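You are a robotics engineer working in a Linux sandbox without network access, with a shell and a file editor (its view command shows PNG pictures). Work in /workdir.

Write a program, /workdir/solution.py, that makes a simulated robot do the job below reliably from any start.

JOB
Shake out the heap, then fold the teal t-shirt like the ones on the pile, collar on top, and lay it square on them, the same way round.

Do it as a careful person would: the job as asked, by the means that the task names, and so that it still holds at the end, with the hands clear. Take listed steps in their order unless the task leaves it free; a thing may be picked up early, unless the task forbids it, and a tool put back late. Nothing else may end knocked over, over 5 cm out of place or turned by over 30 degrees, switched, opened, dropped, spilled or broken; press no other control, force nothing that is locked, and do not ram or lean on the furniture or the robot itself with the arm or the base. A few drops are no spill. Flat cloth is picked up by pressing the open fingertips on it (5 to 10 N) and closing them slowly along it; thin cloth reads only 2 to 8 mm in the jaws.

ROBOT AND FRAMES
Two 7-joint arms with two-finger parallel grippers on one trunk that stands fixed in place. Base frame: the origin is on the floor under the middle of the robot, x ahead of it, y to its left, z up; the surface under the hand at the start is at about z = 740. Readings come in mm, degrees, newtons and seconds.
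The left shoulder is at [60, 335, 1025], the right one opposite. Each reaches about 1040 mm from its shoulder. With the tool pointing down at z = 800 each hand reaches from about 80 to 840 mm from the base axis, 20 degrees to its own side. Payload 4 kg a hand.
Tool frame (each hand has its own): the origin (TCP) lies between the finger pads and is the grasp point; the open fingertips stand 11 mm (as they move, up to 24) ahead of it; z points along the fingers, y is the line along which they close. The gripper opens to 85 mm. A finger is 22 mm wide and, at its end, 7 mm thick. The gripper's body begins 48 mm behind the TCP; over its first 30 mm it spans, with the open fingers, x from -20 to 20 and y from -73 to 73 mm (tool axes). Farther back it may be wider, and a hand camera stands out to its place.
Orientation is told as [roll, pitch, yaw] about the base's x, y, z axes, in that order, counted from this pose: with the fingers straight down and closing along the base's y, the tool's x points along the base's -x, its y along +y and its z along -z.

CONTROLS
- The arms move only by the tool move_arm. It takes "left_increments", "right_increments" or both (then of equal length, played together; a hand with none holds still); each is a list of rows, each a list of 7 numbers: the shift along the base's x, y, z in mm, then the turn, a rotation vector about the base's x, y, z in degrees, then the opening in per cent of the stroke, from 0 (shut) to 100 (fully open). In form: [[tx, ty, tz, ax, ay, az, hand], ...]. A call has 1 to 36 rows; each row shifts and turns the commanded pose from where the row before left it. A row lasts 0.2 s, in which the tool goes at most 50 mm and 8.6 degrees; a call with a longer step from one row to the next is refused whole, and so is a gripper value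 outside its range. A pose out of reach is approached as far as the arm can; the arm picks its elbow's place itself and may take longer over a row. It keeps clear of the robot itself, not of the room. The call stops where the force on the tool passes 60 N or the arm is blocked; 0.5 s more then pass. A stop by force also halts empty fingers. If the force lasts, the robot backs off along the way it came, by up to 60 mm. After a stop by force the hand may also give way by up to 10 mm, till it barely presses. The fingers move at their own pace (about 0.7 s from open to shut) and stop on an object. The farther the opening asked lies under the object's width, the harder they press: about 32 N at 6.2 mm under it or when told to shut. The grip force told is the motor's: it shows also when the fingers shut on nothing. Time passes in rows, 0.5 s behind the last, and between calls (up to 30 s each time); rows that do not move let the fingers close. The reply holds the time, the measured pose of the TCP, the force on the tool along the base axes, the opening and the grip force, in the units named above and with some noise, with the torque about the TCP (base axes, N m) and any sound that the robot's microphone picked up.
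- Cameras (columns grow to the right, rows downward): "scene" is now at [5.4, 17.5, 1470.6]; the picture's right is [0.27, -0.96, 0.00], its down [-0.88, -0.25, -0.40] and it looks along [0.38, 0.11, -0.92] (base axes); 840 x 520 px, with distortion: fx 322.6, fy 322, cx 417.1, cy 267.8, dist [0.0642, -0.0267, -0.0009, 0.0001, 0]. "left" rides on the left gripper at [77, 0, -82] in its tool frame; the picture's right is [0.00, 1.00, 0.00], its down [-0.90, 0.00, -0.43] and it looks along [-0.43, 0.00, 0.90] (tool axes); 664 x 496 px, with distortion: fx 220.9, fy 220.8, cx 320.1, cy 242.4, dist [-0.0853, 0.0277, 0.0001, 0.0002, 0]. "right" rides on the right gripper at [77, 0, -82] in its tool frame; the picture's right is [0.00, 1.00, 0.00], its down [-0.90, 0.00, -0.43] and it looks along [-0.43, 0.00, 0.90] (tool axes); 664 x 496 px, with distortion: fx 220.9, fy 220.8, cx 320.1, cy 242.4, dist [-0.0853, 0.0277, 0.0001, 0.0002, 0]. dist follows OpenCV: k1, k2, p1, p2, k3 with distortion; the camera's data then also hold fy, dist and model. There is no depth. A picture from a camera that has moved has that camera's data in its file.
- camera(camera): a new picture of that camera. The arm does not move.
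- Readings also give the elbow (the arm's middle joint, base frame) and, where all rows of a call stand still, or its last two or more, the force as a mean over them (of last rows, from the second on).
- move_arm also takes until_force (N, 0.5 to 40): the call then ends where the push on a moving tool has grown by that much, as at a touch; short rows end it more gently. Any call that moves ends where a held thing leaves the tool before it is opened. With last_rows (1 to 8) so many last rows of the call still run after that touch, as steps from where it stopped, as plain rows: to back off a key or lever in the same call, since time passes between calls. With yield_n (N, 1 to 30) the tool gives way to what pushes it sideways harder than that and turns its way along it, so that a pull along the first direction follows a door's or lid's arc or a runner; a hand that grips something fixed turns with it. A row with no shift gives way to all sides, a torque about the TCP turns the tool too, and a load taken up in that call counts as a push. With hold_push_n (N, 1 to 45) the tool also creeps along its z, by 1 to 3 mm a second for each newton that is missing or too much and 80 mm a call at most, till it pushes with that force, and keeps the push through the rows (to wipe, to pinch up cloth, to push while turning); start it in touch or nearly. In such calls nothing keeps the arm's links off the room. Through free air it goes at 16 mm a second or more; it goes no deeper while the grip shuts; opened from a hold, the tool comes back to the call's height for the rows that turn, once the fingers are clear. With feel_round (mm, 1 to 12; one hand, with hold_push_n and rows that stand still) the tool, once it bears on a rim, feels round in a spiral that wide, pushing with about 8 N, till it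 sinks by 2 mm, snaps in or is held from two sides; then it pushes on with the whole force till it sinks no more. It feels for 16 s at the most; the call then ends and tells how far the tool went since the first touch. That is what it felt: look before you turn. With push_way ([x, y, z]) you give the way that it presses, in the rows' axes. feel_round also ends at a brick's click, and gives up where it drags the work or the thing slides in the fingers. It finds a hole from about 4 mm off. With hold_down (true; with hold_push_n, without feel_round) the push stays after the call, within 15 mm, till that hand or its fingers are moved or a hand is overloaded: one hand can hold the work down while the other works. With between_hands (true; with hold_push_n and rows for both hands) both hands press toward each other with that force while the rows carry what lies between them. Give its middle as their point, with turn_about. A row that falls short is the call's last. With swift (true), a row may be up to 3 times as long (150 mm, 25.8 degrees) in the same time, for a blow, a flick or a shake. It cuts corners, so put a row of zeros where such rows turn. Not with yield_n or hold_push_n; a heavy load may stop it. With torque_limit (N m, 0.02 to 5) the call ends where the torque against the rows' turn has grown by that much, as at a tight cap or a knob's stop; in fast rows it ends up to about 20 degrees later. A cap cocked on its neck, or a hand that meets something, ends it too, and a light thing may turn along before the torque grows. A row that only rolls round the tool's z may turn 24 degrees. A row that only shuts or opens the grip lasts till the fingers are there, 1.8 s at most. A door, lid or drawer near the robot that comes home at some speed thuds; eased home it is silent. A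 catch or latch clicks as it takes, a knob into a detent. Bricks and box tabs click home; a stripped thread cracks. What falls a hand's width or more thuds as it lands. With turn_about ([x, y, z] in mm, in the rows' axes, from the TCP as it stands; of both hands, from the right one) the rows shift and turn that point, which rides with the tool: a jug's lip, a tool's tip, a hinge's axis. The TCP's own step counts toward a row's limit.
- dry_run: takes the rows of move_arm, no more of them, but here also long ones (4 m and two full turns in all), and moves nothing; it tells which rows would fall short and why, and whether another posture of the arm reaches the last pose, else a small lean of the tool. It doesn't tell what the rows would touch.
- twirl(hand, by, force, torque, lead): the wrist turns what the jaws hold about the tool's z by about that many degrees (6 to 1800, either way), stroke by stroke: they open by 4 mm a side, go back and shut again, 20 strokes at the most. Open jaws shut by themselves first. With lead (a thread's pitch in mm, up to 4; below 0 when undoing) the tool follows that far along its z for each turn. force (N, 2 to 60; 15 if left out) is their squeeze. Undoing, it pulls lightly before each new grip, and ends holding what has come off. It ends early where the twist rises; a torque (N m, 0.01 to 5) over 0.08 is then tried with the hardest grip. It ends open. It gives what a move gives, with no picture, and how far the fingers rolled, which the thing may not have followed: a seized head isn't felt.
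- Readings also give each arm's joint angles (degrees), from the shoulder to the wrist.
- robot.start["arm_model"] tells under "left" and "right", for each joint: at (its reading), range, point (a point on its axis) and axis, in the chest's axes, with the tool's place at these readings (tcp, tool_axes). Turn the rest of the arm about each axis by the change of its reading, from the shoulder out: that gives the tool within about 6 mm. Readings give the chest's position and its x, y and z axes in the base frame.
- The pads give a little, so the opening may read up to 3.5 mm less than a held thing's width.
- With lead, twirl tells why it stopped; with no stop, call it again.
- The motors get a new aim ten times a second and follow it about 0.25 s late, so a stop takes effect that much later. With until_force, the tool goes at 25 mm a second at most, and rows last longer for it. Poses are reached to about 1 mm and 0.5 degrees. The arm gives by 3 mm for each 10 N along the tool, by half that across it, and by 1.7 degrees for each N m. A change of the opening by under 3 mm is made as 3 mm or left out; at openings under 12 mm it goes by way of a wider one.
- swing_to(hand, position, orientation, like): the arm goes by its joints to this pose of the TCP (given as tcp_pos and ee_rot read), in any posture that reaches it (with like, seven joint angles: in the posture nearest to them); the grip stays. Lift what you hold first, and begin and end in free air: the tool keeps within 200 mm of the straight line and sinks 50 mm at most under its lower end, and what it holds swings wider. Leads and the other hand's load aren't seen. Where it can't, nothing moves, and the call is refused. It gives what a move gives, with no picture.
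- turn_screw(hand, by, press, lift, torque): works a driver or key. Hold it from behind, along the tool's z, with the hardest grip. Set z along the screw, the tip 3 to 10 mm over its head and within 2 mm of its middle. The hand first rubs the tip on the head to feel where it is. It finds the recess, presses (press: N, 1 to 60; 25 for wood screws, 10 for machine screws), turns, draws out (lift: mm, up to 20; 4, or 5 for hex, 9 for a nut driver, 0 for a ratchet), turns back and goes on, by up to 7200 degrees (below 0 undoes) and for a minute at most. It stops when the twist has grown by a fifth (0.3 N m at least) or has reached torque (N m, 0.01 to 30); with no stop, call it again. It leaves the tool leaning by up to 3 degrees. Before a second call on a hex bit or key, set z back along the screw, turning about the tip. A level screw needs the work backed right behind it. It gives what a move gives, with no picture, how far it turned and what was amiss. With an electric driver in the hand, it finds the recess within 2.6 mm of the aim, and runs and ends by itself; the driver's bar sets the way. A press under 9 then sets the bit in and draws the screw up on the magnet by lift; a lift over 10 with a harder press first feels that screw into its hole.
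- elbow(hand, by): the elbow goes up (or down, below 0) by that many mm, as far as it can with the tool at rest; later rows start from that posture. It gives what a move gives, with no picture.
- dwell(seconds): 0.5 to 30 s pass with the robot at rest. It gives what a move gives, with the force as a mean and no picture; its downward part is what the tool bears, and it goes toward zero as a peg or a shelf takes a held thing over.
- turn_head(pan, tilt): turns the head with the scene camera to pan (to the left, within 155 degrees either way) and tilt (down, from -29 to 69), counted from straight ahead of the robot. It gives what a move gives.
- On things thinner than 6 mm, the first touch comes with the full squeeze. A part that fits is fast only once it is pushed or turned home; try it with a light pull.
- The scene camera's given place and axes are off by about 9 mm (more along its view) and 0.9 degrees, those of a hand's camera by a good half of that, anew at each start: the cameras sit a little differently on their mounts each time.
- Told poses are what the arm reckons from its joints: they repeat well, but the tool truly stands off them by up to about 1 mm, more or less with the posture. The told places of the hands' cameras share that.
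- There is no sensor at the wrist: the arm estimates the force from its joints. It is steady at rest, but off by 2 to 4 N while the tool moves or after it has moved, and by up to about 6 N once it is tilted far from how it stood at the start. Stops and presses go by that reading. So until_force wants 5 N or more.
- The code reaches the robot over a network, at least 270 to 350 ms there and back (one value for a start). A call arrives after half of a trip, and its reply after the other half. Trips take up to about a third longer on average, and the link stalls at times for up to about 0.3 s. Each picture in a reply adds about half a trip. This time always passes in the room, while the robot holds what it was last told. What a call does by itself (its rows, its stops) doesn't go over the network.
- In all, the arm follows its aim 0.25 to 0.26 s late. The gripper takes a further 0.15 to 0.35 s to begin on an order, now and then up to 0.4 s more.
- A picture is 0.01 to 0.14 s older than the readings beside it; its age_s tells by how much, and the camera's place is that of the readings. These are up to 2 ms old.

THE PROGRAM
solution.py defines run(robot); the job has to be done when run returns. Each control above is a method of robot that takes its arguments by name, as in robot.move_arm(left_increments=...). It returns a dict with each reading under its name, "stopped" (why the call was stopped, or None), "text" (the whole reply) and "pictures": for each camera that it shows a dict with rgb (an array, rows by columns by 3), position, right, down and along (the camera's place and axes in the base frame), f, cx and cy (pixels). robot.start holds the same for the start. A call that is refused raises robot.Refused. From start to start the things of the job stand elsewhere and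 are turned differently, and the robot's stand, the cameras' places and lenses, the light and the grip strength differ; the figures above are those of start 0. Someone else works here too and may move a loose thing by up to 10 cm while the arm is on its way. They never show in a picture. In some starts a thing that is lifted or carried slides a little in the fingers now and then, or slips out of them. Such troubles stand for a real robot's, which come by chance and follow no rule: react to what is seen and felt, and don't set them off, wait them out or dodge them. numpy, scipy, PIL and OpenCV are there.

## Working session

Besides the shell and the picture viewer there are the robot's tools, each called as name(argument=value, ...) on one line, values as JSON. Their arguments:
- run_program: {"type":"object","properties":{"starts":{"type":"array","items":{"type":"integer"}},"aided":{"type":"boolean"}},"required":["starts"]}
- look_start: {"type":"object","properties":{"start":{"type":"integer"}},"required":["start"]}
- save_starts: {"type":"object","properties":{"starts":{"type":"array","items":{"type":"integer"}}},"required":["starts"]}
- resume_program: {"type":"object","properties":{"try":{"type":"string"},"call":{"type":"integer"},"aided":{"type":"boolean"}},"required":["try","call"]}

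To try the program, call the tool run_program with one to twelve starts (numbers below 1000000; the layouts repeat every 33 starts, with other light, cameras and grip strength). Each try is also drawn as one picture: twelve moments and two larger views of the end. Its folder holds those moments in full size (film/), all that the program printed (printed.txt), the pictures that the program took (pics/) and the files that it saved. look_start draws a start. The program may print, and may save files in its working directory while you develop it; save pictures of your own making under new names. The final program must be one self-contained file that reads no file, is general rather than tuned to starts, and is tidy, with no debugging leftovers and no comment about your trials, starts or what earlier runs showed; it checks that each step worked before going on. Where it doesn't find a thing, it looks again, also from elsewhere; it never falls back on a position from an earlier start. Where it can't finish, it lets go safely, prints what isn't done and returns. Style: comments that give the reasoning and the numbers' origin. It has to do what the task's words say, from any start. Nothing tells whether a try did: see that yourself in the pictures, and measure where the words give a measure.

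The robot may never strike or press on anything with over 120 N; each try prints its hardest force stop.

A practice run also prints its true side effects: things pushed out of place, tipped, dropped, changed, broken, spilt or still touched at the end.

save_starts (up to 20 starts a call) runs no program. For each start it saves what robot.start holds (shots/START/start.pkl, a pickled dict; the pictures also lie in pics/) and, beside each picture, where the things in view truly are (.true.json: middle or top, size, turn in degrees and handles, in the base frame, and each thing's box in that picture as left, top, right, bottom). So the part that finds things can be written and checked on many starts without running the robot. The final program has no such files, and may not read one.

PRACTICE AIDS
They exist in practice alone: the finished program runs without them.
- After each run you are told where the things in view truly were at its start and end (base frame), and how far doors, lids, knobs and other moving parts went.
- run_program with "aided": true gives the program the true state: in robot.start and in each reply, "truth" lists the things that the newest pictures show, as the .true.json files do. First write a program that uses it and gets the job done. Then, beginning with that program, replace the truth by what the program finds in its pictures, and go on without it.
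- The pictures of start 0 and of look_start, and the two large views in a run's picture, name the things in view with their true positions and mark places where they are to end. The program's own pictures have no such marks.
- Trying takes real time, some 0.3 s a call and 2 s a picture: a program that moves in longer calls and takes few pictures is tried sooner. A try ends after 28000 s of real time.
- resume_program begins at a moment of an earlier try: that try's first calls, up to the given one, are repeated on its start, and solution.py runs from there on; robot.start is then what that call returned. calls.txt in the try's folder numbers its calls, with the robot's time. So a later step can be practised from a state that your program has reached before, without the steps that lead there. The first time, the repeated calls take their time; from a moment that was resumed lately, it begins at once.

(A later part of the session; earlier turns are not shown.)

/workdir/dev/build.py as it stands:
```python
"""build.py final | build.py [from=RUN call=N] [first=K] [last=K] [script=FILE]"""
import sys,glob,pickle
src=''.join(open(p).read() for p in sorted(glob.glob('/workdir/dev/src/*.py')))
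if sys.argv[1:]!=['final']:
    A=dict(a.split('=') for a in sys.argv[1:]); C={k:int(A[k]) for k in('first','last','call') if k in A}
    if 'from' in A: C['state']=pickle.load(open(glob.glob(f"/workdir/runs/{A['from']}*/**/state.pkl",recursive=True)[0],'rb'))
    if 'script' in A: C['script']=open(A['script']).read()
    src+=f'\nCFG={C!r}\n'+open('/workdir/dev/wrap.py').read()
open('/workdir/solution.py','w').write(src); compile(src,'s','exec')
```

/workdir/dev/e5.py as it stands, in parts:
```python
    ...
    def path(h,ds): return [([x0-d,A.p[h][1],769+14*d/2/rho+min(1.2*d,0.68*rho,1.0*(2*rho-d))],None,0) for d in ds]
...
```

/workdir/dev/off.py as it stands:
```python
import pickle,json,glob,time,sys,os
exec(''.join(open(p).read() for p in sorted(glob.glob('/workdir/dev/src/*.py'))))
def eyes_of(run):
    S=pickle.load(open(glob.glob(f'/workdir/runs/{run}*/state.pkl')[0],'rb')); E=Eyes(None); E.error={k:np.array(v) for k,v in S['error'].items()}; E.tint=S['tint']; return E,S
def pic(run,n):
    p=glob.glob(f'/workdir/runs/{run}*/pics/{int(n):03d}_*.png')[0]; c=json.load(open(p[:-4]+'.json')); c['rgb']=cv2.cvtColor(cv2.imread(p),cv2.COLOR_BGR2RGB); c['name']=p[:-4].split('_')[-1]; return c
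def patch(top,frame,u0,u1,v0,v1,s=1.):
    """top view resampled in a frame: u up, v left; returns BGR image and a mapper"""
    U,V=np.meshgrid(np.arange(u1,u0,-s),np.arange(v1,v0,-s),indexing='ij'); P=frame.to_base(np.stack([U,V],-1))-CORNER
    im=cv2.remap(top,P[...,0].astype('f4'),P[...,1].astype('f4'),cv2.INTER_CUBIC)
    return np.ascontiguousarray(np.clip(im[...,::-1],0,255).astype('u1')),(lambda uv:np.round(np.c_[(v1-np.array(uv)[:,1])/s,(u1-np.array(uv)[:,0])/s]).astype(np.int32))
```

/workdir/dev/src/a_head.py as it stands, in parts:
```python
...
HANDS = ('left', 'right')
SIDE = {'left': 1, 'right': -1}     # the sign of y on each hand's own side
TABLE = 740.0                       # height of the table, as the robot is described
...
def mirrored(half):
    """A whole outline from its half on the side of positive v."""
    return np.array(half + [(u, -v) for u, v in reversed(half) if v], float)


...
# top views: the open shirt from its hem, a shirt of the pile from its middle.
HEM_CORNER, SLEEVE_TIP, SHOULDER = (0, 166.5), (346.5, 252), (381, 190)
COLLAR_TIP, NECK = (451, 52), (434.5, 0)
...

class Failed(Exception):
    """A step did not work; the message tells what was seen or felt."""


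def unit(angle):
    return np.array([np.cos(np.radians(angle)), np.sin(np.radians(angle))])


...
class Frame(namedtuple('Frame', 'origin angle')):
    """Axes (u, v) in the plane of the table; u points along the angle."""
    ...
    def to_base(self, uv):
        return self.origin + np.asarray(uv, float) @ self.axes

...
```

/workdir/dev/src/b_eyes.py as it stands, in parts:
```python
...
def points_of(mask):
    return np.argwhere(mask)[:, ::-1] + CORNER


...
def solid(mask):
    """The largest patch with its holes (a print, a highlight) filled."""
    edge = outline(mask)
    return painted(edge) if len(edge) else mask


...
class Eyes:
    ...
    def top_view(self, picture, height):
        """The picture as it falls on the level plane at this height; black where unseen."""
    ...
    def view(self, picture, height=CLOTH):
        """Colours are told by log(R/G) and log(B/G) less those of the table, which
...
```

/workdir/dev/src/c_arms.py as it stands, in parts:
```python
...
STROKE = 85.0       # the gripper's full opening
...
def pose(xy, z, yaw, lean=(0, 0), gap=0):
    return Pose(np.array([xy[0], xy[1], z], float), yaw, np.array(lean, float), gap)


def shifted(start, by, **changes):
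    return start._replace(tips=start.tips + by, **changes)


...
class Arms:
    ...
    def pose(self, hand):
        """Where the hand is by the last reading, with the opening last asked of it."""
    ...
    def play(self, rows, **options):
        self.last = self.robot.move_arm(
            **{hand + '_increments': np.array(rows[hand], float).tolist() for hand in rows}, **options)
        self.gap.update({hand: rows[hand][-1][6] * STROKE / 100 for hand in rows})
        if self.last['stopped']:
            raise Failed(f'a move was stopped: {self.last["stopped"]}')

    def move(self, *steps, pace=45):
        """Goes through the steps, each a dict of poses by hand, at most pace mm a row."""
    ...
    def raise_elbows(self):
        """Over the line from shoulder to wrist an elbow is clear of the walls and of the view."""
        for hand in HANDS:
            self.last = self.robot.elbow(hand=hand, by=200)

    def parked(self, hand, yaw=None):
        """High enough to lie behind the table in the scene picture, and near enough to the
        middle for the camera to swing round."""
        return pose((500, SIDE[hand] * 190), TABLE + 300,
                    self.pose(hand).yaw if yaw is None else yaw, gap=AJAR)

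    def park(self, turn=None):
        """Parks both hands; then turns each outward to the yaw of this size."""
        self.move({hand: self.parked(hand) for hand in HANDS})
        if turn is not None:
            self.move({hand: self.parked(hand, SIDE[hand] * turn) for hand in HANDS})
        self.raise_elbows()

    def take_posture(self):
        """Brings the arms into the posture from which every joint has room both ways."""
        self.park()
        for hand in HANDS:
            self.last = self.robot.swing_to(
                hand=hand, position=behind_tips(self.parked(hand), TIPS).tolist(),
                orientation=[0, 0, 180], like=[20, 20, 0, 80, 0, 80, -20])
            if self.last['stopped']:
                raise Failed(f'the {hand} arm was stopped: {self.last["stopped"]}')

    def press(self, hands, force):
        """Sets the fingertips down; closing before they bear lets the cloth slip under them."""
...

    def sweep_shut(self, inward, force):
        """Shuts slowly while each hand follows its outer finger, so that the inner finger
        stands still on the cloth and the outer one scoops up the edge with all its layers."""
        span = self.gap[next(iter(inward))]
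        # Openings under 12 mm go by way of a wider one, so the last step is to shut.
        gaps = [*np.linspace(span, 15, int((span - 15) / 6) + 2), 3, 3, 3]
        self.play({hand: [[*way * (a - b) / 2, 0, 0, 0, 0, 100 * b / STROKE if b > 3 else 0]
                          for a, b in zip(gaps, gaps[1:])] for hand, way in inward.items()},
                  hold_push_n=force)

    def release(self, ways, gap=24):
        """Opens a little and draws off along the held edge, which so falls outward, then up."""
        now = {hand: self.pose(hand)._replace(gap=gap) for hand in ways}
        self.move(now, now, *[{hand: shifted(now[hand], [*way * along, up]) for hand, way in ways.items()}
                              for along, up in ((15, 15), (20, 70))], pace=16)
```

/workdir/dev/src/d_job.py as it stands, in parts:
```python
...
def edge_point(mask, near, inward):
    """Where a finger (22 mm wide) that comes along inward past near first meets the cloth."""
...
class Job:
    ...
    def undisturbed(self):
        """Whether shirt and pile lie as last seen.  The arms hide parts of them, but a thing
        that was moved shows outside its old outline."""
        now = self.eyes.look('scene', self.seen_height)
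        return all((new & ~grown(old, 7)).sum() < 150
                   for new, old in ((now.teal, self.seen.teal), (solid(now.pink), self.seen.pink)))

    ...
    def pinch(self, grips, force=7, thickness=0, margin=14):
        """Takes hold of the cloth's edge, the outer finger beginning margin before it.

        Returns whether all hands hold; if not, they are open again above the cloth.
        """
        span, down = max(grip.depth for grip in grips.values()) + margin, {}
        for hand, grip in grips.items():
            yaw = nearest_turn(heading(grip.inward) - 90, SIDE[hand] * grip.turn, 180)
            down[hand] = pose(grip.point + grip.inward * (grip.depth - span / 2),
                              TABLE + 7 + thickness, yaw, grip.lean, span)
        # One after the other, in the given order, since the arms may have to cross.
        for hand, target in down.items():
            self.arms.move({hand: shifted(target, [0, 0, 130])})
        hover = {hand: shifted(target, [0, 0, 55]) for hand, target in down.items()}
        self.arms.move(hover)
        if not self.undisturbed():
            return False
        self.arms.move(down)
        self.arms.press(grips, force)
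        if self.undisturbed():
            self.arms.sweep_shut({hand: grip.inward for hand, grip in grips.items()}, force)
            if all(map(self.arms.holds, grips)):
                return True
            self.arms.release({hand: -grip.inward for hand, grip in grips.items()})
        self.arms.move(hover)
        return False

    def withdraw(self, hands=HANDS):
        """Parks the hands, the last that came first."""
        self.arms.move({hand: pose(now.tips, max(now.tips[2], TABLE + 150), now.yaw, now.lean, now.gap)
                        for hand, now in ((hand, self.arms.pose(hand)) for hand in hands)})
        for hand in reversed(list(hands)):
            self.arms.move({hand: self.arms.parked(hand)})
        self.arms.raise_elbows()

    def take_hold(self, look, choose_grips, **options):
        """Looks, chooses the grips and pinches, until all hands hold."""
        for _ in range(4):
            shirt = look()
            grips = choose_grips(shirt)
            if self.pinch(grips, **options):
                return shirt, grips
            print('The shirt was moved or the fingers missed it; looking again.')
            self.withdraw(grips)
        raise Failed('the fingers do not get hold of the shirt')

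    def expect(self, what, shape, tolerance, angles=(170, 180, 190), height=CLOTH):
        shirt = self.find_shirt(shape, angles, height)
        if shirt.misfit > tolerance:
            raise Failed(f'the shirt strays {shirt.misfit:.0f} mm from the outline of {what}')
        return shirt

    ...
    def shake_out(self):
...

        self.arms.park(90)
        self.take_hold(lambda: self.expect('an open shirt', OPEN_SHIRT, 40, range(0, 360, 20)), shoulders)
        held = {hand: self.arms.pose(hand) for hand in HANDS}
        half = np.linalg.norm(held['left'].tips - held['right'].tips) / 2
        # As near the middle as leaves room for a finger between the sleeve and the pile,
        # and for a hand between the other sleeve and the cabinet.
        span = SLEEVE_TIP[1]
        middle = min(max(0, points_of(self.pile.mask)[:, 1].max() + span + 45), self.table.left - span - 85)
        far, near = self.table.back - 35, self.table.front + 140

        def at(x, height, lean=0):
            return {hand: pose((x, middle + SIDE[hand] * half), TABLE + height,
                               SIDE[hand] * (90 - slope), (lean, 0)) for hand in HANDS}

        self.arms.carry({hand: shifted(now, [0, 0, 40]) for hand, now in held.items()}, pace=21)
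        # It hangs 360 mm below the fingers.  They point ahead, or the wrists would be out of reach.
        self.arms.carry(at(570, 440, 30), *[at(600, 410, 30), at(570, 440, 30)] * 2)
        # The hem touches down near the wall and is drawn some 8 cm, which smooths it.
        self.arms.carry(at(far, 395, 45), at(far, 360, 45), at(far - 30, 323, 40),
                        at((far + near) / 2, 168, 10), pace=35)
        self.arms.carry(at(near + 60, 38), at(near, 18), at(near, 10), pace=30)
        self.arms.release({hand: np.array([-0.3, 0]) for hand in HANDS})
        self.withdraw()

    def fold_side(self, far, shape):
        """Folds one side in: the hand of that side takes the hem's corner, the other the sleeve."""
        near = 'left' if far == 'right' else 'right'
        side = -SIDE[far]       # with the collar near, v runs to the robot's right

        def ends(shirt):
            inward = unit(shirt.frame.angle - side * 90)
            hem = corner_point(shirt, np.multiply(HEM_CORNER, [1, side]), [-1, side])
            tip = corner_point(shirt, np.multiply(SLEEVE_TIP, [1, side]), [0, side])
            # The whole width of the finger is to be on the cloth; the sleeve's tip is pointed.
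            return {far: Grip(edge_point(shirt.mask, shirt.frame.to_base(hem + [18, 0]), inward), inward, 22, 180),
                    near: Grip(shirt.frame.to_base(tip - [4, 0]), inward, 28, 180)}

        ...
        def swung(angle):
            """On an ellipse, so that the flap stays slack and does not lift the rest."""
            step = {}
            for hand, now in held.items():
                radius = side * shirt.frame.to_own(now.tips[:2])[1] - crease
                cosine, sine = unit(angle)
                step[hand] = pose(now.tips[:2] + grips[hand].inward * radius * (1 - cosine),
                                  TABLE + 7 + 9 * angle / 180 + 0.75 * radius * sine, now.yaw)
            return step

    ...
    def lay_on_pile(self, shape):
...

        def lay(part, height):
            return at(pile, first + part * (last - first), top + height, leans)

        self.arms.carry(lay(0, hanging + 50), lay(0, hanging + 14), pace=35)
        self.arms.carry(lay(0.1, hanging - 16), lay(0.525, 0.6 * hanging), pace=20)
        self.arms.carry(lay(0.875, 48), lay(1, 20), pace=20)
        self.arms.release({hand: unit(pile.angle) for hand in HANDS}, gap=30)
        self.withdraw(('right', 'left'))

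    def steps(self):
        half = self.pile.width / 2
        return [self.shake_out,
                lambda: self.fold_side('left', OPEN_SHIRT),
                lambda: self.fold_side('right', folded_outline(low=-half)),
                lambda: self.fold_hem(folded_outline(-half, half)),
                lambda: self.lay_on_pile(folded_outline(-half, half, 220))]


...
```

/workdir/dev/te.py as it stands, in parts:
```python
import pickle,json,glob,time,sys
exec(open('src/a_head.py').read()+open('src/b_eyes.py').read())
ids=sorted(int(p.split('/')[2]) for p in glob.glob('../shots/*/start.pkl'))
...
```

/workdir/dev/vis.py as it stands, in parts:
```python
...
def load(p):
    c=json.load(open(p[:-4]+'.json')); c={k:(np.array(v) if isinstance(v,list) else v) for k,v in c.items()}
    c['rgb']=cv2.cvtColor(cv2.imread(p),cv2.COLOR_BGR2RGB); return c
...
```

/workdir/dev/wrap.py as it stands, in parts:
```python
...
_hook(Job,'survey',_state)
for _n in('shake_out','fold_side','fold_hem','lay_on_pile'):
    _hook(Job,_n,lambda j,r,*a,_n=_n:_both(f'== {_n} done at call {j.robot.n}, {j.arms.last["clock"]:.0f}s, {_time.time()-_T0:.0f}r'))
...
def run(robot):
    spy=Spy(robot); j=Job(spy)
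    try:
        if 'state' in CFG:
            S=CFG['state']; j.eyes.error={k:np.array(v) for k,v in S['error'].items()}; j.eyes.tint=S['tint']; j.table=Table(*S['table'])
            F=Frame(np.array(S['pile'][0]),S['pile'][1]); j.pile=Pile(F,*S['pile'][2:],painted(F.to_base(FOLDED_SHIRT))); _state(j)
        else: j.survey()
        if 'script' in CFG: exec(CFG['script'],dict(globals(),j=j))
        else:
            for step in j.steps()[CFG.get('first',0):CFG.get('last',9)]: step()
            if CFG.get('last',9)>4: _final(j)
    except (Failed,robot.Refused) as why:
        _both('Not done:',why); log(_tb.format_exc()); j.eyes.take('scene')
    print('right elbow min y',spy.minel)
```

View /workdir/dev/s.jpg

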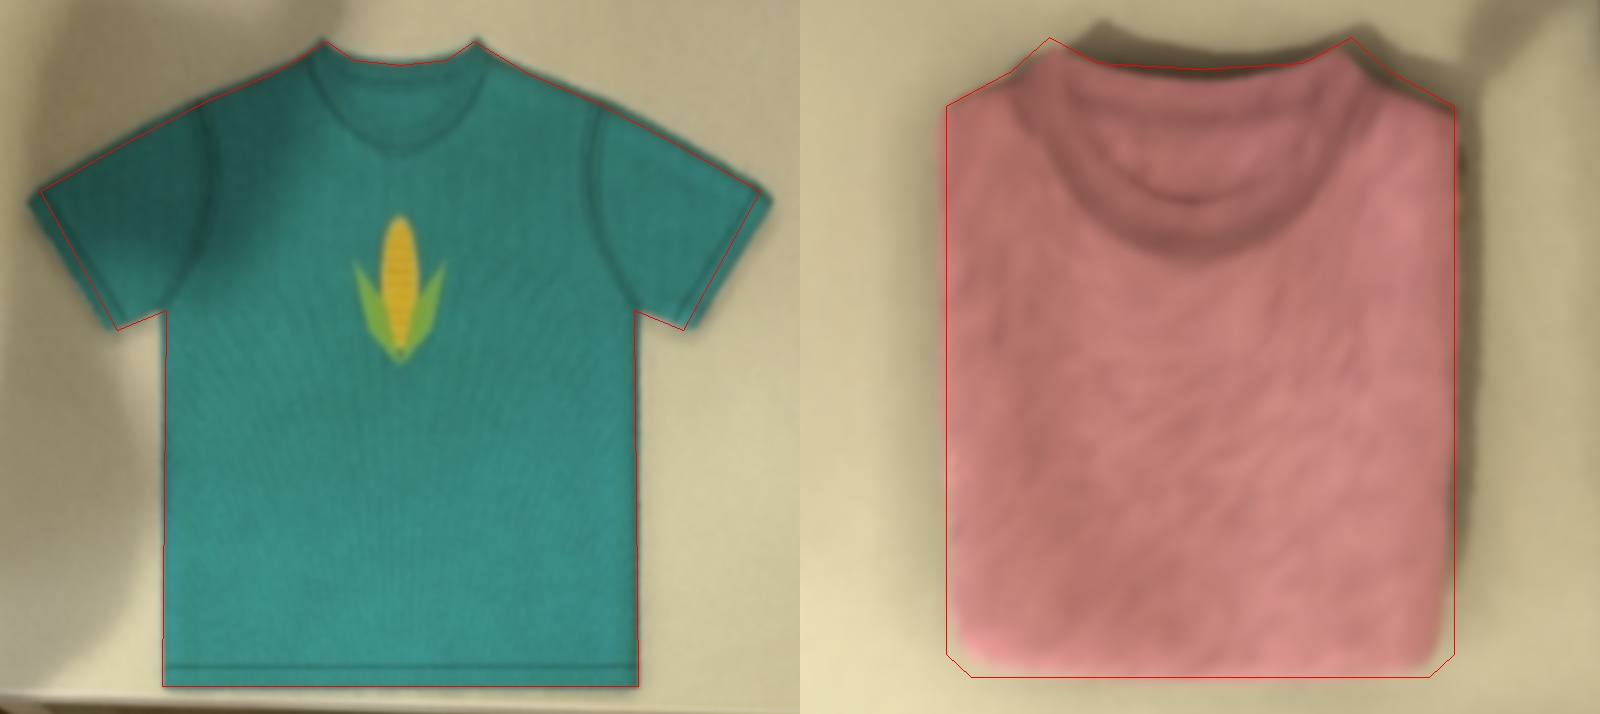

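```bash
cd /workdir/dev; python3 - <<'E'
import re
p='src/a_head.py'; s=open(p).read()
a=s.index('HEM_CORNER, SLEEVE_TIP'); b=s.index('class Failed')
s=s[:a]+'''HEM_CORNER, SLEEVE_TIP, SHOULDER, NECK = (0, 166), (339, 260), (384, 190), (435, 0)
OPEN_SHIRT = mirrored([HEM_CORNER, (263, 167), (250, 204), SLEEVE_TIP, SHOULDER, (397, 168),
                       (437, 72), (450, 54), (439, 31), NECK])
FOLDED_SHIRT = mirrored([(-112, 0), (-109, 70), (-100, 84), (-15, 91), (85, 91), (99, 63),
                         (109, 51), (102, 28), (98, 0)])


'''+s[b:]
open(p,'w').write(s)
p='src/d_job.py'; s=open(p).read()
s=s.replace("shirt.frame.to_base(tip - [4, 0]), inward, 28, 180)","shirt.frame.to_base(tip), inward, 30, 180)").replace("+ span + 45), self.table.left - span - 85)","+ span + 40), self.table.left - span - 80)")
open(p,'w').write(s)
E
python3 build.py
```

```text
(no output)
```

run_program(starts=[25,21,30,1], aided=true)

```text
start 25: the program ran to its end; ended at 124 s after 62 calls; force stops 0; side effects: none; picture: runs/020_start25/film.png
truly, at the start (base frame, mm): teal t-shirt middle [527.0, -58.0, 742.0], its own corners (two of the hem, then the upper outer ends) [[360.0, 173.0, 742.0], [255.0, -143.0, 742.0], [555.0, -333.0, 742.0], [715.0, 145.0, 743.0]], the middle of its top edge [719.0, -122.0, 742.0], 100% lying open; folded pink t-shirt middle [504.0, -513.0, 771.0], turned -80.0 degrees; folded yellow t-shirt middle [507.0, -515.0, 750.0], turned -82.0 degrees
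truly, at the end (base frame, mm): teal t-shirt middle [477.0, 0.0, 743.0], its own corners (two of the hem, then the upper outer ends) [[695.0, 166.0, 749.0], [697.0, -163.0, 746.0], [367.0, -246.0, 751.0], [366.0, 246.0, 750.0]], the middle of its top edge [286.0, -1.0, 742.0], 99% lying open
pile [507, -513] a11.4 top780 w177 table [208, 823, 353, -686] true [504, -513, 771] 10.0
== shake_out done at call 54, 109s, 243r
Not done: the right hand fell short of [377. 243. 877.]
right elbow min y -373.9

start 21: the program ran to its end; ended at 114 s after 62 calls; force stops 0; side effects: none; picture: runs/020_start21/film.png
truly, at the start (base frame, mm): teal t-shirt middle [447.0, 44.0, 742.0], its own corners (two of the hem, then the upper outer ends) [[211.0, 204.0, 742.0], [220.0, -129.0, 742.0], [569.0, -205.0, 743.0], [555.0, 299.0, 743.0]], the middle of its top edge [650.0, 50.0, 742.0], 100% lying open; folded pink t-shirt middle [507.0, -414.0, 771.0], turned -96.0 degrees; folded yellow t-shirt middle [505.0, -428.0, 750.0], turned -98.0 degrees
truly, at the end (base frame, mm): teal t-shirt middle [470.0, 1.0, 743.0], its own corners (two of the hem, then the upper outer ends) [[696.0, 164.0, 742.0], [698.0, -159.0, 742.0], [359.0, -247.0, 749.0], [357.0, 247.0, 750.0]], the middle of its top edge [277.0, -1.0, 742.0], 100% lying open
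pile [507, -416] a-5.1 top777 w180 table [202, 829, 459, -593] true [507, -414, 771] -6.0
== shake_out done at call 54, 101s, 248r
Not done: the right hand fell short of [369. 248. 877.]
right elbow min y -345.0

start 30: the program ran to its end; ended at 122 s after 62 calls; force stops 0; side effects: none; picture: runs/020_start30/film.png
truly, at the start (base frame, mm): teal t-shirt middle [491.0, 48.0, 742.0], its own corners (two of the hem, then the upper outer ends) [[281.0, 241.0, 742.0], [242.0, -90.0, 742.0], [575.0, -216.0, 743.0], [634.0, 285.0, 743.0]], the middle of its top edge [693.0, 24.0, 742.0], 100% lying open; folded pink t-shirt middle [377.0, -336.0, 771.0], turned -93.0 degrees; folded yellow t-shirt middle [375.0, -348.0, 750.0], turned -96.0 degrees
truly, at the end (base frame, mm): teal t-shirt middle [475.0, 58.0, 744.0], its own corners (two of the hem, then the upper outer ends) [[698.0, 221.0, 742.0], [703.0, -99.0, 742.0], [379.0, -183.0, 754.0], [356.0, 302.0, 749.0]], the middle of its top edge [295.0, 56.0, 742.0], 98% lying open
pile [377, -338] a-2.1 top775 w181 table [203, 827, 457, -590] true [377, -336, 771] -3.0
== shake_out done at call 54, 108s, 254r
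Not done: the right hand fell short of [366. 301. 877.]
right elbow min y -336.0

start 1: the program ran to its end; ended at 128 s after 62 calls; force stops 0; side effects: none; picture: runs/020_start1/film.png
truly, at the start (base frame, mm): teal t-shirt middle [460.0, 59.0, 742.0], its own corners (two of the hem, then the upper outer ends) [[235.0, 234.0, 742.0], [223.0, -99.0, 742.0], [566.0, -198.0, 743.0], [584.0, 307.0, 743.0]], the middle of its top edge [663.0, 51.0, 742.0], 100% lying open; folded pink t-shirt middle [477.0, -346.0, 771.0], turned -111.0 degrees; folded yellow t-shirt middle [472.0, -350.0, 750.0], turned -113.0 degrees
truly, at the end (base frame, mm): teal t-shirt middle [471.0, 68.0, 743.0], its own corners (two of the hem, then the upper outer ends) [[695.0, 231.0, 742.0], [689.0, -89.0, 753.0], [362.0, -179.0, 750.0], [361.0, 314.0, 750.0]], the middle of its top edge [275.0, 68.0, 742.0], 100% lying open
pile [477, -347] a-20.1 top776 w179 table [205, 828, 507, -539] true [477, -346, 771] -21.0
== shake_out done at call 54, 110s, 293r
Not done: the right hand fell short of [373. 314. 877.]
right elbow min y -339.1
```

```bash
cd /workdir/dev; tail -32 ../runs/020_start21/log.txt | cut -c1-170; cat > ov.py <<'E'
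"""ov.py SPEC ... ; SPEC = run:pic[:mode]  (pic -1 = last scene picture) mode t=table p=pile r=raw"""
exec(open('/workdir/dev/off.py').read())
ims=[];W,H=(600,470)
for a in sys.argv[1:]:
    run,n,*m=a.split(':'); m=m[0] if m else 't'; src=run
    E,S=eyes_of(run)
    if int(n)<0: n=os.path.basename(sorted(glob.glob(f"/workdir/runs/{run}*/pics/*_{'right' if m=='p' else 'scene'}.png"))[int(n)])[:3]
    c=pic(run,n)
    if m=='r': im=cv2.resize(c['rgb'][...,::-1] if c['name']!='scene' else c['rgb'][20:460,140:700,::-1],(W,H))
    elif m=='p':
        F=Frame(np.array(S['pile'][0]),S['pile'][1]); im,mp=patch(E.top_view(c,792),F,-H*.3,H*.3,-W*.3,W*.3,.6); cv2.polylines(im,[mp(FOLDED_SHIRT)],True,(0,0,255),1)
    else:
        k=solid(E.view(c).teal); y=points_of(k)[:,1].mean() if k.any() else 0; s={'t':1.1,'w':1.6}[m]
        im,mp=patch(E.top_view(c,744),Frame(np.array([490,round(y)]),0),-H*s/2,H*s/2,-W*s/2,W*s/2,s)
        for x in range(300,800,100): cv2.putText(im,str(x),(0,int(mp([[x-490,0]])[0,1])+4),0,.4,(0,0,255))
    im=(255*(im[:H,:W]/255.)**.8).astype('u1'); cv2.putText(im,f'{run} #{n}',(35,H-8),0,.55,(255,255,255),2); ims.append(cv2.resize(im,(W,H)))
n=2 if len(ims) in(2,4) else min(3,len(ims))
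while len(ims)%n: ims.append(ims[0]*0)
cv2.imwrite('/workdir/dev/s.jpg',np.vstack([np.hstack(ims[i:i+n]) for i in range(0,len(ims),n)]),[1,88])
E
python3 ov.py 020_start25:-2 020_start21:-2 020_start30:-2 020_start1:-2; grep -h "shirt \[" ../runs/020*/log.txt
```

```text
    l p[500, 190, 1061] r[0, 0, 180] f[0, -2, 2] gap36.0 gf0 j[16, 21, -2, 77, 1, 82, -18] el[207, 293, 1417] 
    r p[500, -190, 1062] r[0, 0, 180] f[0, 0, 0] gap36.0 gf0 j[29, 21, 18, 78, -6, 82, -12] el[197, -260, 1417]
#59 0s 256r camera take<look<find_shirt scene  [[696, 164, 742], [698, -159, 742], [359, -247, 749], [357, 247, 750]] neck [277, -1, 742] c [470, 1, 743] top 761.0 open 1
   shirt [706, 1] -180.0 misfit 11 area 153081 up False
#60 111s 258r move_arm move<pinch<take_hold   
    l p[685, 163, 899] r[0, 0, -180] f[1, -1, 2] gap44.0 gf0 j[15, 54, 0, 48, 0, 78, -15] el[390, 248, 1273]
#61 114s 261r move_arm move<pinch<take_hold   
    r p[409, 113, 949] r[0, 0, 180] f[0, 1, 1] gap44.0 gf0 j[58, 39, 12, 69, -8, 73, -46] el[205, -109, 1352]
Not done: the right hand fell short of [369. 248. 877.]
Traceback (most recent call last):
  File "solution.py", line 832, in run
    for step in j.steps()[CFG.get('first',0):CFG.get('last',9)]: step()
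                                                                 ~~~~^^
  File "solution.py", line 760, in <lambda>
    lambda: self.fold_side('left', OPEN_SHIRT),
            ~~~~~~~~~~~~~~^^^^^^^^^^^^^^^^^^^^
  File "solution.py", line 807, in wrapped
    r=f(self,*a,**k); after(self,r,*a); return r
  File "solution.py", line 663, in fold_side
    shirt, grips = self.take_hold(lambda: self.expect('the shirt face down', shape, 30), ends)
                   ~~~~~~~~~~~~~~^^^^^^^^^^^^^^^^^^^^^^^^^^^^^^^^^^^^^^^^^^^^^^^^^^^^^^^^^^^^^
  File "solution.py", line 598, in take_hold
    if self.pinch(grips, **options):
       ~~~~~~~~~~^^^^^^^^^^^^^^^^^^
  File "solution.py", line 570, in pinch
    self.arms.move({hand: shifted(target, [0, 0, 130])})
    ~~~~~~~~~~~~~~^^^^^^^^^^^^^^^^^^^^^^^^^^^^^^^^^^^^^^
  File "solution.py", line 372, in move
    raise Failed(f'the {hand} hand fell short of {np.round(part[-1].tips)}')
<run_path>.Failed: the right hand fell short of [369. 248. 877.]

#62 0s 262r camera take<run<<module> scene  [[696, 164, 742], [698, -159, 742], [359, -247, 749], [357, 247, 750]] neck [277, -1, 742] c [470, 1, 743] top 761.0 open 1.0
   shirt [228, 68] -2.3 misfit 2 area 159029 up True
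   shirt [709, 69] -179.9 misfit 14 area 151242 up False
   shirt [214, 39] 1.4 misfit 3 area 159980 up True
   shirt [706, 1] -180.0 misfit 11 area 153081 up False
   shirt [306, 15] -18.3 misfit 3 area 156899 up True
   shirt [715, 0] -179.8 misfit 15 area 147061 up False
   shirt [260, 75] -6.6 misfit 2 area 159174 up True
   shirt [711, 67] -178.1 misfit 19 area 148192 up False
```

View /workdir/dev/s.jpg

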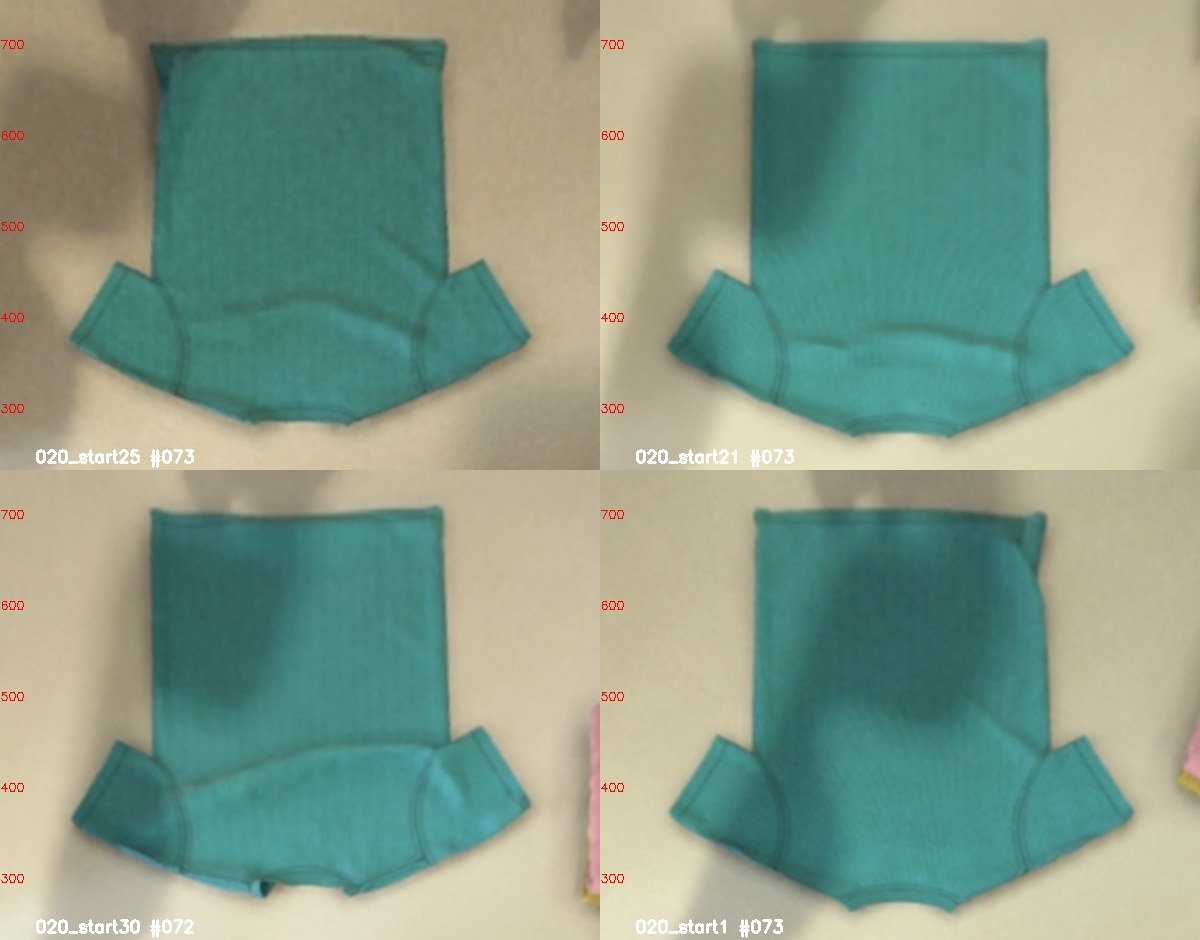

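```bash
cd /workdir/dev; cat > kin.py <<'E'
import pickle,numpy as np
from scipy.spatial.transform import Rotation as Rot
D=pickle.load(open('/workdir/shots/0/start.pkl','rb')); M=D['arm_model']; CH=np.array([0,0,1024.8])
def fk(h,q):
    m=M[h]; P=np.array(m['point']+[m['tcp']],float); A=np.array(m['axis'],float); T=np.array(m['tool_axes'])
    for k in range(7):
        R=Rot.from_rotvec(A[k]/np.linalg.norm(A[k])*(q[k]-m['at'][k]),degrees=True)
        P[k+1:]=P[k]+R.apply(P[k+1:]-P[k]); A[k+1:]=R.apply(A[k+1:]) if k<6 else A[k+1:]; T=R.apply(T)
    return (P+CH)[[1,3,5,7]]
def seg(a,b,n=25): return np.linspace(a,b,n)
def clear(L,R):
    best=(1e9,)
    for i in range(3):
        for k in range(3):
            d=np.linalg.norm(seg(L[i],L[i+1])[:,None]-seg(R[k],R[k+1])[None],axis=2).min()
            best=min(best,(round(d),'ufh'[i]+'ufh'[k]))
    return best
def chain(h,tips,lean=(0,0),sw=0):
    s=np.array([60,335 if h=='left' else -335,1025.]); z=Rot.from_rotvec([lean[1],-lean[0],0],degrees=True).apply([0,0,1.])
    w=np.array(tips)+331.5*z; d=np.linalg.norm(w-s); e=(w-s)/d; a=(420.8**2-314.4**2+d*d)/(2*d); r=np.sqrt(max(420.8**2-a*a,0))
    up=np.array([0,0,1])-e*e[2]; up/=np.linalg.norm(up); out=np.cross(up,e)*(1 if h=='left' else -1)
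    return np.array([s,s+a*e+r*(up*np.cos(np.radians(sw))+out*np.sin(np.radians(sw))),w,np.array(tips)+22*z])
E
python3 - <<'E'
from kin import *
import re
L=open('/workdir/runs/008_start0/printed.txt').read().split('\n')
for i,l in enumerate(L):
    if l.startswith('['):
        q=[eval(re.search(r' j(\[.*\])',L[i+k]).group(1)) for k in(1,2)]; a,b=fk('left',q[0]),fk('right',q[1])
        print(l[:28],a[1].round(),a[3].round(),b[1].round(),b[3].round(),clear(a,b))
print(clear(fk('left',[15,54,0,48,0,78,-15]),fk('right',[58,39,12,69,-8,73,-46])))
for yc in(-60,0,68):
  for fl in(0,15):
    print(yc,fl,[(sw,[clear(chain('left',(685,yc+163,zf),(fl,0),sw),chain('right',(369,yc+245,zn),(0,0),0))[0] for zf,zn in((877,800),(747,747))]) for sw in(0,30,60,90)])
E
```

```text
[43.1s 11r] above   [ 442.  350. 1200.] [678. 183. 766.] [ 339.  -42. 1153.] [366. 263. 772.] (112, 'uf')
[44.7s 17r] pressed   [ 442.  350. 1200.] [682. 180. 766.] [ 341.  -41. 1146.] [369. 263. 764.] (118, 'uf')
[47.6s 30r] shut   [ 443.  337. 1199.] [684. 174. 771.] [ 347.  -54. 1160.] [368. 251. 770.] (117, 'uf')
[50.4s 40r] apex   [ 438.  297. 1206.] [681. 115. 814.] [ 364. -184. 1276.] [369. 112. 867.] (189, 'ff')
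[54.2s 53r] over   [ 447.  255. 1172.] [683.  69. 773.] [ 391. -262. 1276.] [371. -17. 769.] (266, 'ff')
[58.9s 66r] released   [ 434.  237. 1193.] [685.  45. 846.] [ 363. -301. 1316.] [362. -32. 841.] (258, 'ff')
[74.2s 79r] above   [ 333.   75. 1219.] [ 372. -205.  768.] [ 463. -338. 1146.] [ 689. -128.  772.] (141, 'fu')
[75.8s 85r] pressed   [ 329.   71. 1219.] [ 362. -211.  768.] [ 463. -338. 1146.] [ 686. -123.  769.] (135, 'fu')
[78.2s 96r] shut   [ 335.   83. 1226.] [ 363. -191.  763.] [ 465. -324. 1139.] [ 684. -115.  760.] (142, 'fu')
[80.3s 104r] apex   [ 311.  210. 1340.] [365. -59. 873.] [ 458. -268. 1146.] [682. -52. 802.] (219, 'hf')
[83.2s 118r] over   [ 331.  264. 1340.] [369.  82. 778.] [ 455. -218. 1117.] [688.  -3. 778.] (279, 'ff')
[87.2s 133r] released   [ 291.  313. 1376.] [368. 100. 848.] [ 440. -185. 1132.] [686.   6. 841.] (271, 'ff')
(123, 'ff')
-60 0 [(0, [98, 100]), (30, [116, 125]), (60, [129, 144]), (90, [135, 154])]
-60 15 [(0, [149, 137]), (30, [164, 157]), (60, [170, 170]), (90, [173, 180])]
0 0 [(0, [97, 96]), (30, [108, 113]), (60, [115, 125]), (90, [120, 134])]
0 15 [(0, [152, 132]), (30, [163, 153]), (60, [163, 160]), (90, [163, 169])]
68 0 [(0, [100, 98]), (30, [99, 101]), (60, [93, 100]), (90, [95, 108])]
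68 15 [(0, [154, 135]), (30, [154, 141]), (60, [143, 138]), (90, [139, 145])]
```

```bash
cd /workdir/dev; tail -22 ../runs/020_start30/calls.txt | cut -c1-110; python3 - <<'E'
p='src/d_job.py'; s=open(p).read()
s=s.replace('''        # One after the other, in the given order, since the arms may have to cross.
        for hand, target in down.items():
            self.arms.move({hand: shifted(target, [0, 0, 130])})
        hover = {hand: shifted(target, [0, 0, 55]) for hand, target in down.items()}
        self.arms.move(hover)
        if not self.undisturbed():
            return False
        self.arms.move(down)
        self.arms.press(grips, force)
        if self.undisturbed():
            self.arms.sweep_shut({hand: grip.inward for hand, grip in grips.items()}, force)
            if all(map(self.arms.holds, grips)):
                return True
            self.arms.release({hand: -grip.inward for hand, grip in grips.items()})
        self.arms.move(hover)
        return False

    def withdraw(self, hands=HANDS):
        """Parks the hands, the last that came first."""
        self.arms.move({hand: pose(now.tips, max(now.tips[2], TABLE + 150), now.yaw, now.lean, now.gap)
                        for hand, now in ((hand, self.arms.pose(hand)) for hand in hands)})
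        for hand in reversed(list(hands)):
            self.arms.move({hand: self.arms.parked(hand)})
        self.arms.raise_elbows()
''','''        if not self.set_down(down, force):
            return False
        self.arms.sweep_shut({hand: grip.inward for hand, grip in grips.items()}, force)
        if all(map(self.arms.holds, grips)):
            return True
        self.arms.release({hand: -grip.inward for hand, grip in grips.items()})
        return False

    def set_down(self, targets, force):
        """Presses the fingertips on the cloth; returns False if it was moved meanwhile."""
        self.arms.approach(targets)
        if not self.undisturbed():
            return False
        self.arms.move(targets)
        self.arms.press(targets, force)
        return self.undisturbed()
''')
s=s.replace("self.withdraw(grips)","self.arms.withdraw()").replace("self.withdraw(('right', 'left'))","self.arms.withdraw()").replace("self.withdraw()","self.arms.withdraw()")
s=s.replace("""inward), inward, 22, 180),
""","""inward), inward, 22, 180, (15, 0)),
""").replace("0.75 * radius * sine, now.yaw)","0.75 * radius * sine, now.yaw, grips[hand].lean)")
s=s.replace('''    def fold_side(self''','''    def smooth(self):
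        """Strokes the shoulders toward the robot: they land first and leave a ridge behind them."""
        self.arms.park(180)
        for _ in range(3):
            shirt = self.expect('the shirt face down', OPEN_SHIRT, 40)
            way = unit(shirt.frame.angle)
            # Each finger stands on the cloth, the outer one 2 cm from the shoulder's edge.
            points = {hand: edge_point(shirt.mask, shirt.frame.to_base([420, -SIDE[hand] * 105]), -way) - 32 * way
                      for hand in HANDS}
            if self.set_down({hand: pose(point, TABLE + 9, SIDE[hand] * 180, gap=50)
                              for hand, point in points.items()}, 6):
                self.arms.stroke(HANDS, 36 * way, 6)
                return self.arms.withdraw()
            self.arms.withdraw()

    def fold_side(self''')
s=s.replace("return [self.shake_out,","return [self.shake_out, self.smooth,")
s=s.replace("self.table.front + 140","self.table.front + 155").replace("self.table.back - 35","self.table.back - 30")
open(p,'w').write(s)
p='src/c_arms.py'; s=open(p).read()
s=s.replace('''    def take_posture(self):''','''    def approach(self, targets):
        """Comes to rest 55 mm over the targets.  A hand that crosses to the other side does so
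        low, under the other arm, while that one waits higher up."""
        hover = {hand: shifted(target, [0, 0, 55]) for hand, target in targets.items()}
        across = {hand: target for hand, target in hover.items() if SIDE[hand] * target.tips[1] < -100}
        waiting = {hand: shifted(target, [0, 0, 130]) for hand, target in hover.items()}
        self.move({**waiting, **{hand: shifted(target, [0, -target.tips[1] + SIDE[hand] * 60, 10])
                                 for hand, target in across.items()}})
        if across:
            self.move(across)
        self.move(hover)

    def withdraw(self):
        """Lifts both hands off the table and parks them: the way of approach, backward."""
        def at_least(hand, height):
            now = self.pose(hand)
            return shifted(now, [0, 0, max(0, TABLE + height - now.tips[2])])

        self.move({hand: at_least(hand, 60) for hand in HANDS})
        for hand in HANDS:
            now = self.pose(hand)
            if SIDE[hand] * now.tips[1] < -100 and now.tips[2] < TABLE + 100:
                self.move({hand: shifted(now, [0, -now.tips[1] + SIDE[hand] * 60, 0])})
        self.move({hand: at_least(hand, 180) for hand in HANDS})
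        self.park()

    def take_posture(self):''')
s=s.replace('''    def sweep_shut(''','''    def stroke(self, hands, by, force):
        """Draws the pressed fingertips along the table, 6 mm a row."""
        count = int(np.linalg.norm(by) / 6) + 1
        self.play({hand: [[*by / count, 0, 0, 0, 0, 100 * self.gap[hand] / STROKE]] * count for hand in hands},
                  hold_push_n=force)

    def sweep_shut(''')
open(p,'w').write(s)
p='wrap.py'; s=open(p).read()
s=s.replace("('shake_out','fold_side'","('shake_out','smooth','fold_side'").replace("CFG.get('last',9)>4","CFG.get('last',9)>5")
s=s.replace("s.n+=1\n","s.n+=1+(name=='elbow')*0\n")
open(p,'w').write(s)
E
```

```text
41 78.9 s move_arm
42 80.6 s move_arm
43 80.9 s camera
44 83.5 s move_arm
45 84.8 s move_arm
46 89.1 s move_arm
47 93.8 s move_arm
48 97.0 s move_arm
49 99.7 s move_arm
50 101.0 s move_arm
51 103.8 s move_arm
52 105.8 s move_arm
53 107.0 s elbow
54 108.2 s elbow
55 109.2 s move_arm
56 113.1 s move_arm
57 114.3 s elbow
58 115.5 s elbow
59 115.9 s camera
60 118.4 s move_arm
61 121.3 s move_arm
62 121.7 s camera
```

```bash
cd /workdir/dev; python3 build.py
```

```text
(no output)
```

run_program(starts=[25,21,30,1], aided=true)

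```text
start 25: the program ran to its end; ended at 199 s after 109 calls; force stops 0; side effects: kid tee is still touched; picture: runs/021_start25/film.png
truly, at the start (base frame, mm): teal t-shirt middle [527.0, -58.0, 742.0], its own corners (two of the hem, then the upper outer ends) [[360.0, 173.0, 742.0], [255.0, -143.0, 742.0], [555.0, -333.0, 742.0], [715.0, 145.0, 743.0]], the middle of its top edge [719.0, -122.0, 742.0], 100% lying open; folded pink t-shirt middle [504.0, -513.0, 771.0], turned -80.0 degrees; folded yellow t-shirt middle [507.0, -515.0, 750.0], turned -82.0 degrees
truly, at the end (base frame, mm): teal t-shirt middle [465.0, -29.0, 751.0], its own corners (two of the hem, then the upper outer ends) [[675.0, 47.0, 763.0], [673.0, -105.0, 779.0], [347.0, -166.0, 829.0], [373.0, -70.0, 755.0]], the middle of its top edge [267.0, -3.0, 742.0], 66% lying open; folded pink t-shirt middle [504.0, -513.0, 771.0], turned -80.0 degrees
pile [506, -513] a11.2 top780 w177 table [208, 823, 353, -686] true [504, -513, 771] 10.0
== shake_out done at call 53, 109s, 208r
== smooth done at call 72, 138s, 263r
== fold_side done at call 93, 172s, 335r
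Not done: the right hand fell short of [674. -82. 787.]
right elbow min y -372.1

start 21: the program ran to its end; ended at 186 s after 110 calls; force stops 0; side effects: kid tee is still touched; picture: runs/021_start21/film.png
truly, at the start (base frame, mm): teal t-shirt middle [447.0, 44.0, 742.0], its own corners (two of the hem, then the upper outer ends) [[211.0, 204.0, 742.0], [220.0, -129.0, 742.0], [569.0, -205.0, 743.0], [555.0, 299.0, 743.0]], the middle of its top edge [650.0, 50.0, 742.0], 100% lying open; folded pink t-shirt middle [507.0, -414.0, 771.0], turned -96.0 degrees; folded yellow t-shirt middle [505.0, -428.0, 750.0], turned -98.0 degrees
truly, at the end (base frame, mm): teal t-shirt middle [460.0, -25.0, 752.0], its own corners (two of the hem, then the upper outer ends) [[684.0, 43.0, 753.0], [679.0, -102.0, 780.0], [342.0, -145.0, 840.0], [364.0, -63.0, 758.0]], the middle of its top edge [261.0, -2.0, 742.0], 64% lying open; folded pink t-shirt middle [507.0, -414.0, 771.0], turned -96.0 degrees; folded yellow t-shirt middle [505.0, -428.0, 750.0], turned -98.0 degrees
pile [506, -416] a-5.2 top777 w180 table [202, 828, 458, -592] true [507, -414, 771] -6.0
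== shake_out done at call 54, 102s, 199r
== smooth done at call 73, 130s, 253r
== fold_side done at call 94, 162s, 324r
Not done: the left hand fell short of [352. -88. 853.]
right elbow min y -343.9

start 30: the program ran to its end; ended at 194 s after 106 calls; force stops 0; side effects: kid tee is still touched; picture: runs/021_start30/film.png
truly, at the start (base frame, mm): teal t-shirt middle [491.0, 48.0, 742.0], its own corners (two of the hem, then the upper outer ends) [[281.0, 241.0, 742.0], [242.0, -90.0, 742.0], [575.0, -216.0, 743.0], [634.0, 285.0, 743.0]], the middle of its top edge [693.0, 24.0, 742.0], 100% lying open; folded pink t-shirt middle [377.0, -336.0, 771.0], turned -93.0 degrees; folded yellow t-shirt middle [375.0, -348.0, 750.0], turned -96.0 degrees
truly, at the end (base frame, mm): teal t-shirt middle [468.0, 29.0, 751.0], its own corners (two of the hem, then the upper outer ends) [[693.0, 110.0, 756.0], [688.0, -52.0, 772.0], [360.0, -125.0, 825.0], [366.0, 1.0, 759.0]], the middle of its top edge [286.0, 53.0, 742.0], 67% lying open; folded pink t-shirt middle [377.0, -336.0, 771.0], turned -93.0 degrees; folded yellow t-shirt middle [375.0, -348.0, 750.0], turned -96.0 degrees
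pile [378, -338] a-2.3 top775 w180 table [205, 827, 457, -589] true [377, -336, 771] -3.0
== shake_out done at call 53, 107s, 188r
== smooth done at call 70, 133s, 232r
== fold_side done at call 91, 169s, 312r
Not done: the right hand fell short of [683. -26. 790.]
right elbow min y -335.8

start 1: the program ran to its end; ended at 255 s after 142 calls; force stops 0; side effects: kid tee is still touched; picture: runs/021_start1/film.png
truly, at the start (base frame, mm): teal t-shirt middle [460.0, 59.0, 742.0], its own corners (two of the hem, then the upper outer ends) [[235.0, 234.0, 742.0], [223.0, -99.0, 742.0], [566.0, -198.0, 743.0], [584.0, 307.0, 743.0]], the middle of its top edge [663.0, 51.0, 742.0], 100% lying open; folded pink t-shirt middle [477.0, -346.0, 771.0], turned -111.0 degrees; folded yellow t-shirt middle [472.0, -350.0, 750.0], turned -113.0 degrees
truly, at the end (base frame, mm): teal t-shirt middle [308.0, 65.0, 753.0], its own corners (two of the hem, then the upper outer ends) [[214.0, 90.0, 747.0], [207.0, 43.0, 746.0], [275.0, 117.0, 760.0], [288.0, 1.0, 752.0]], the middle of its top edge [193.0, 65.0, 738.0], 26% lying open
pile [477, -347] a-20.0 top775 w179 table [126, 829, 507, -539] true [477, -346, 771] -21.0
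== shake_out done at call 53, 106s, 204r
== smooth done at call 72, 137s, 260r
== fold_side done at call 93, 171s, 328r
== fold_side done at call 115, 206s, 409r
== fold_hem done at call 136, 245s, 501r
Not done: the left hand fell short of [198. 135. 747.]
right elbow min y -332.9
```

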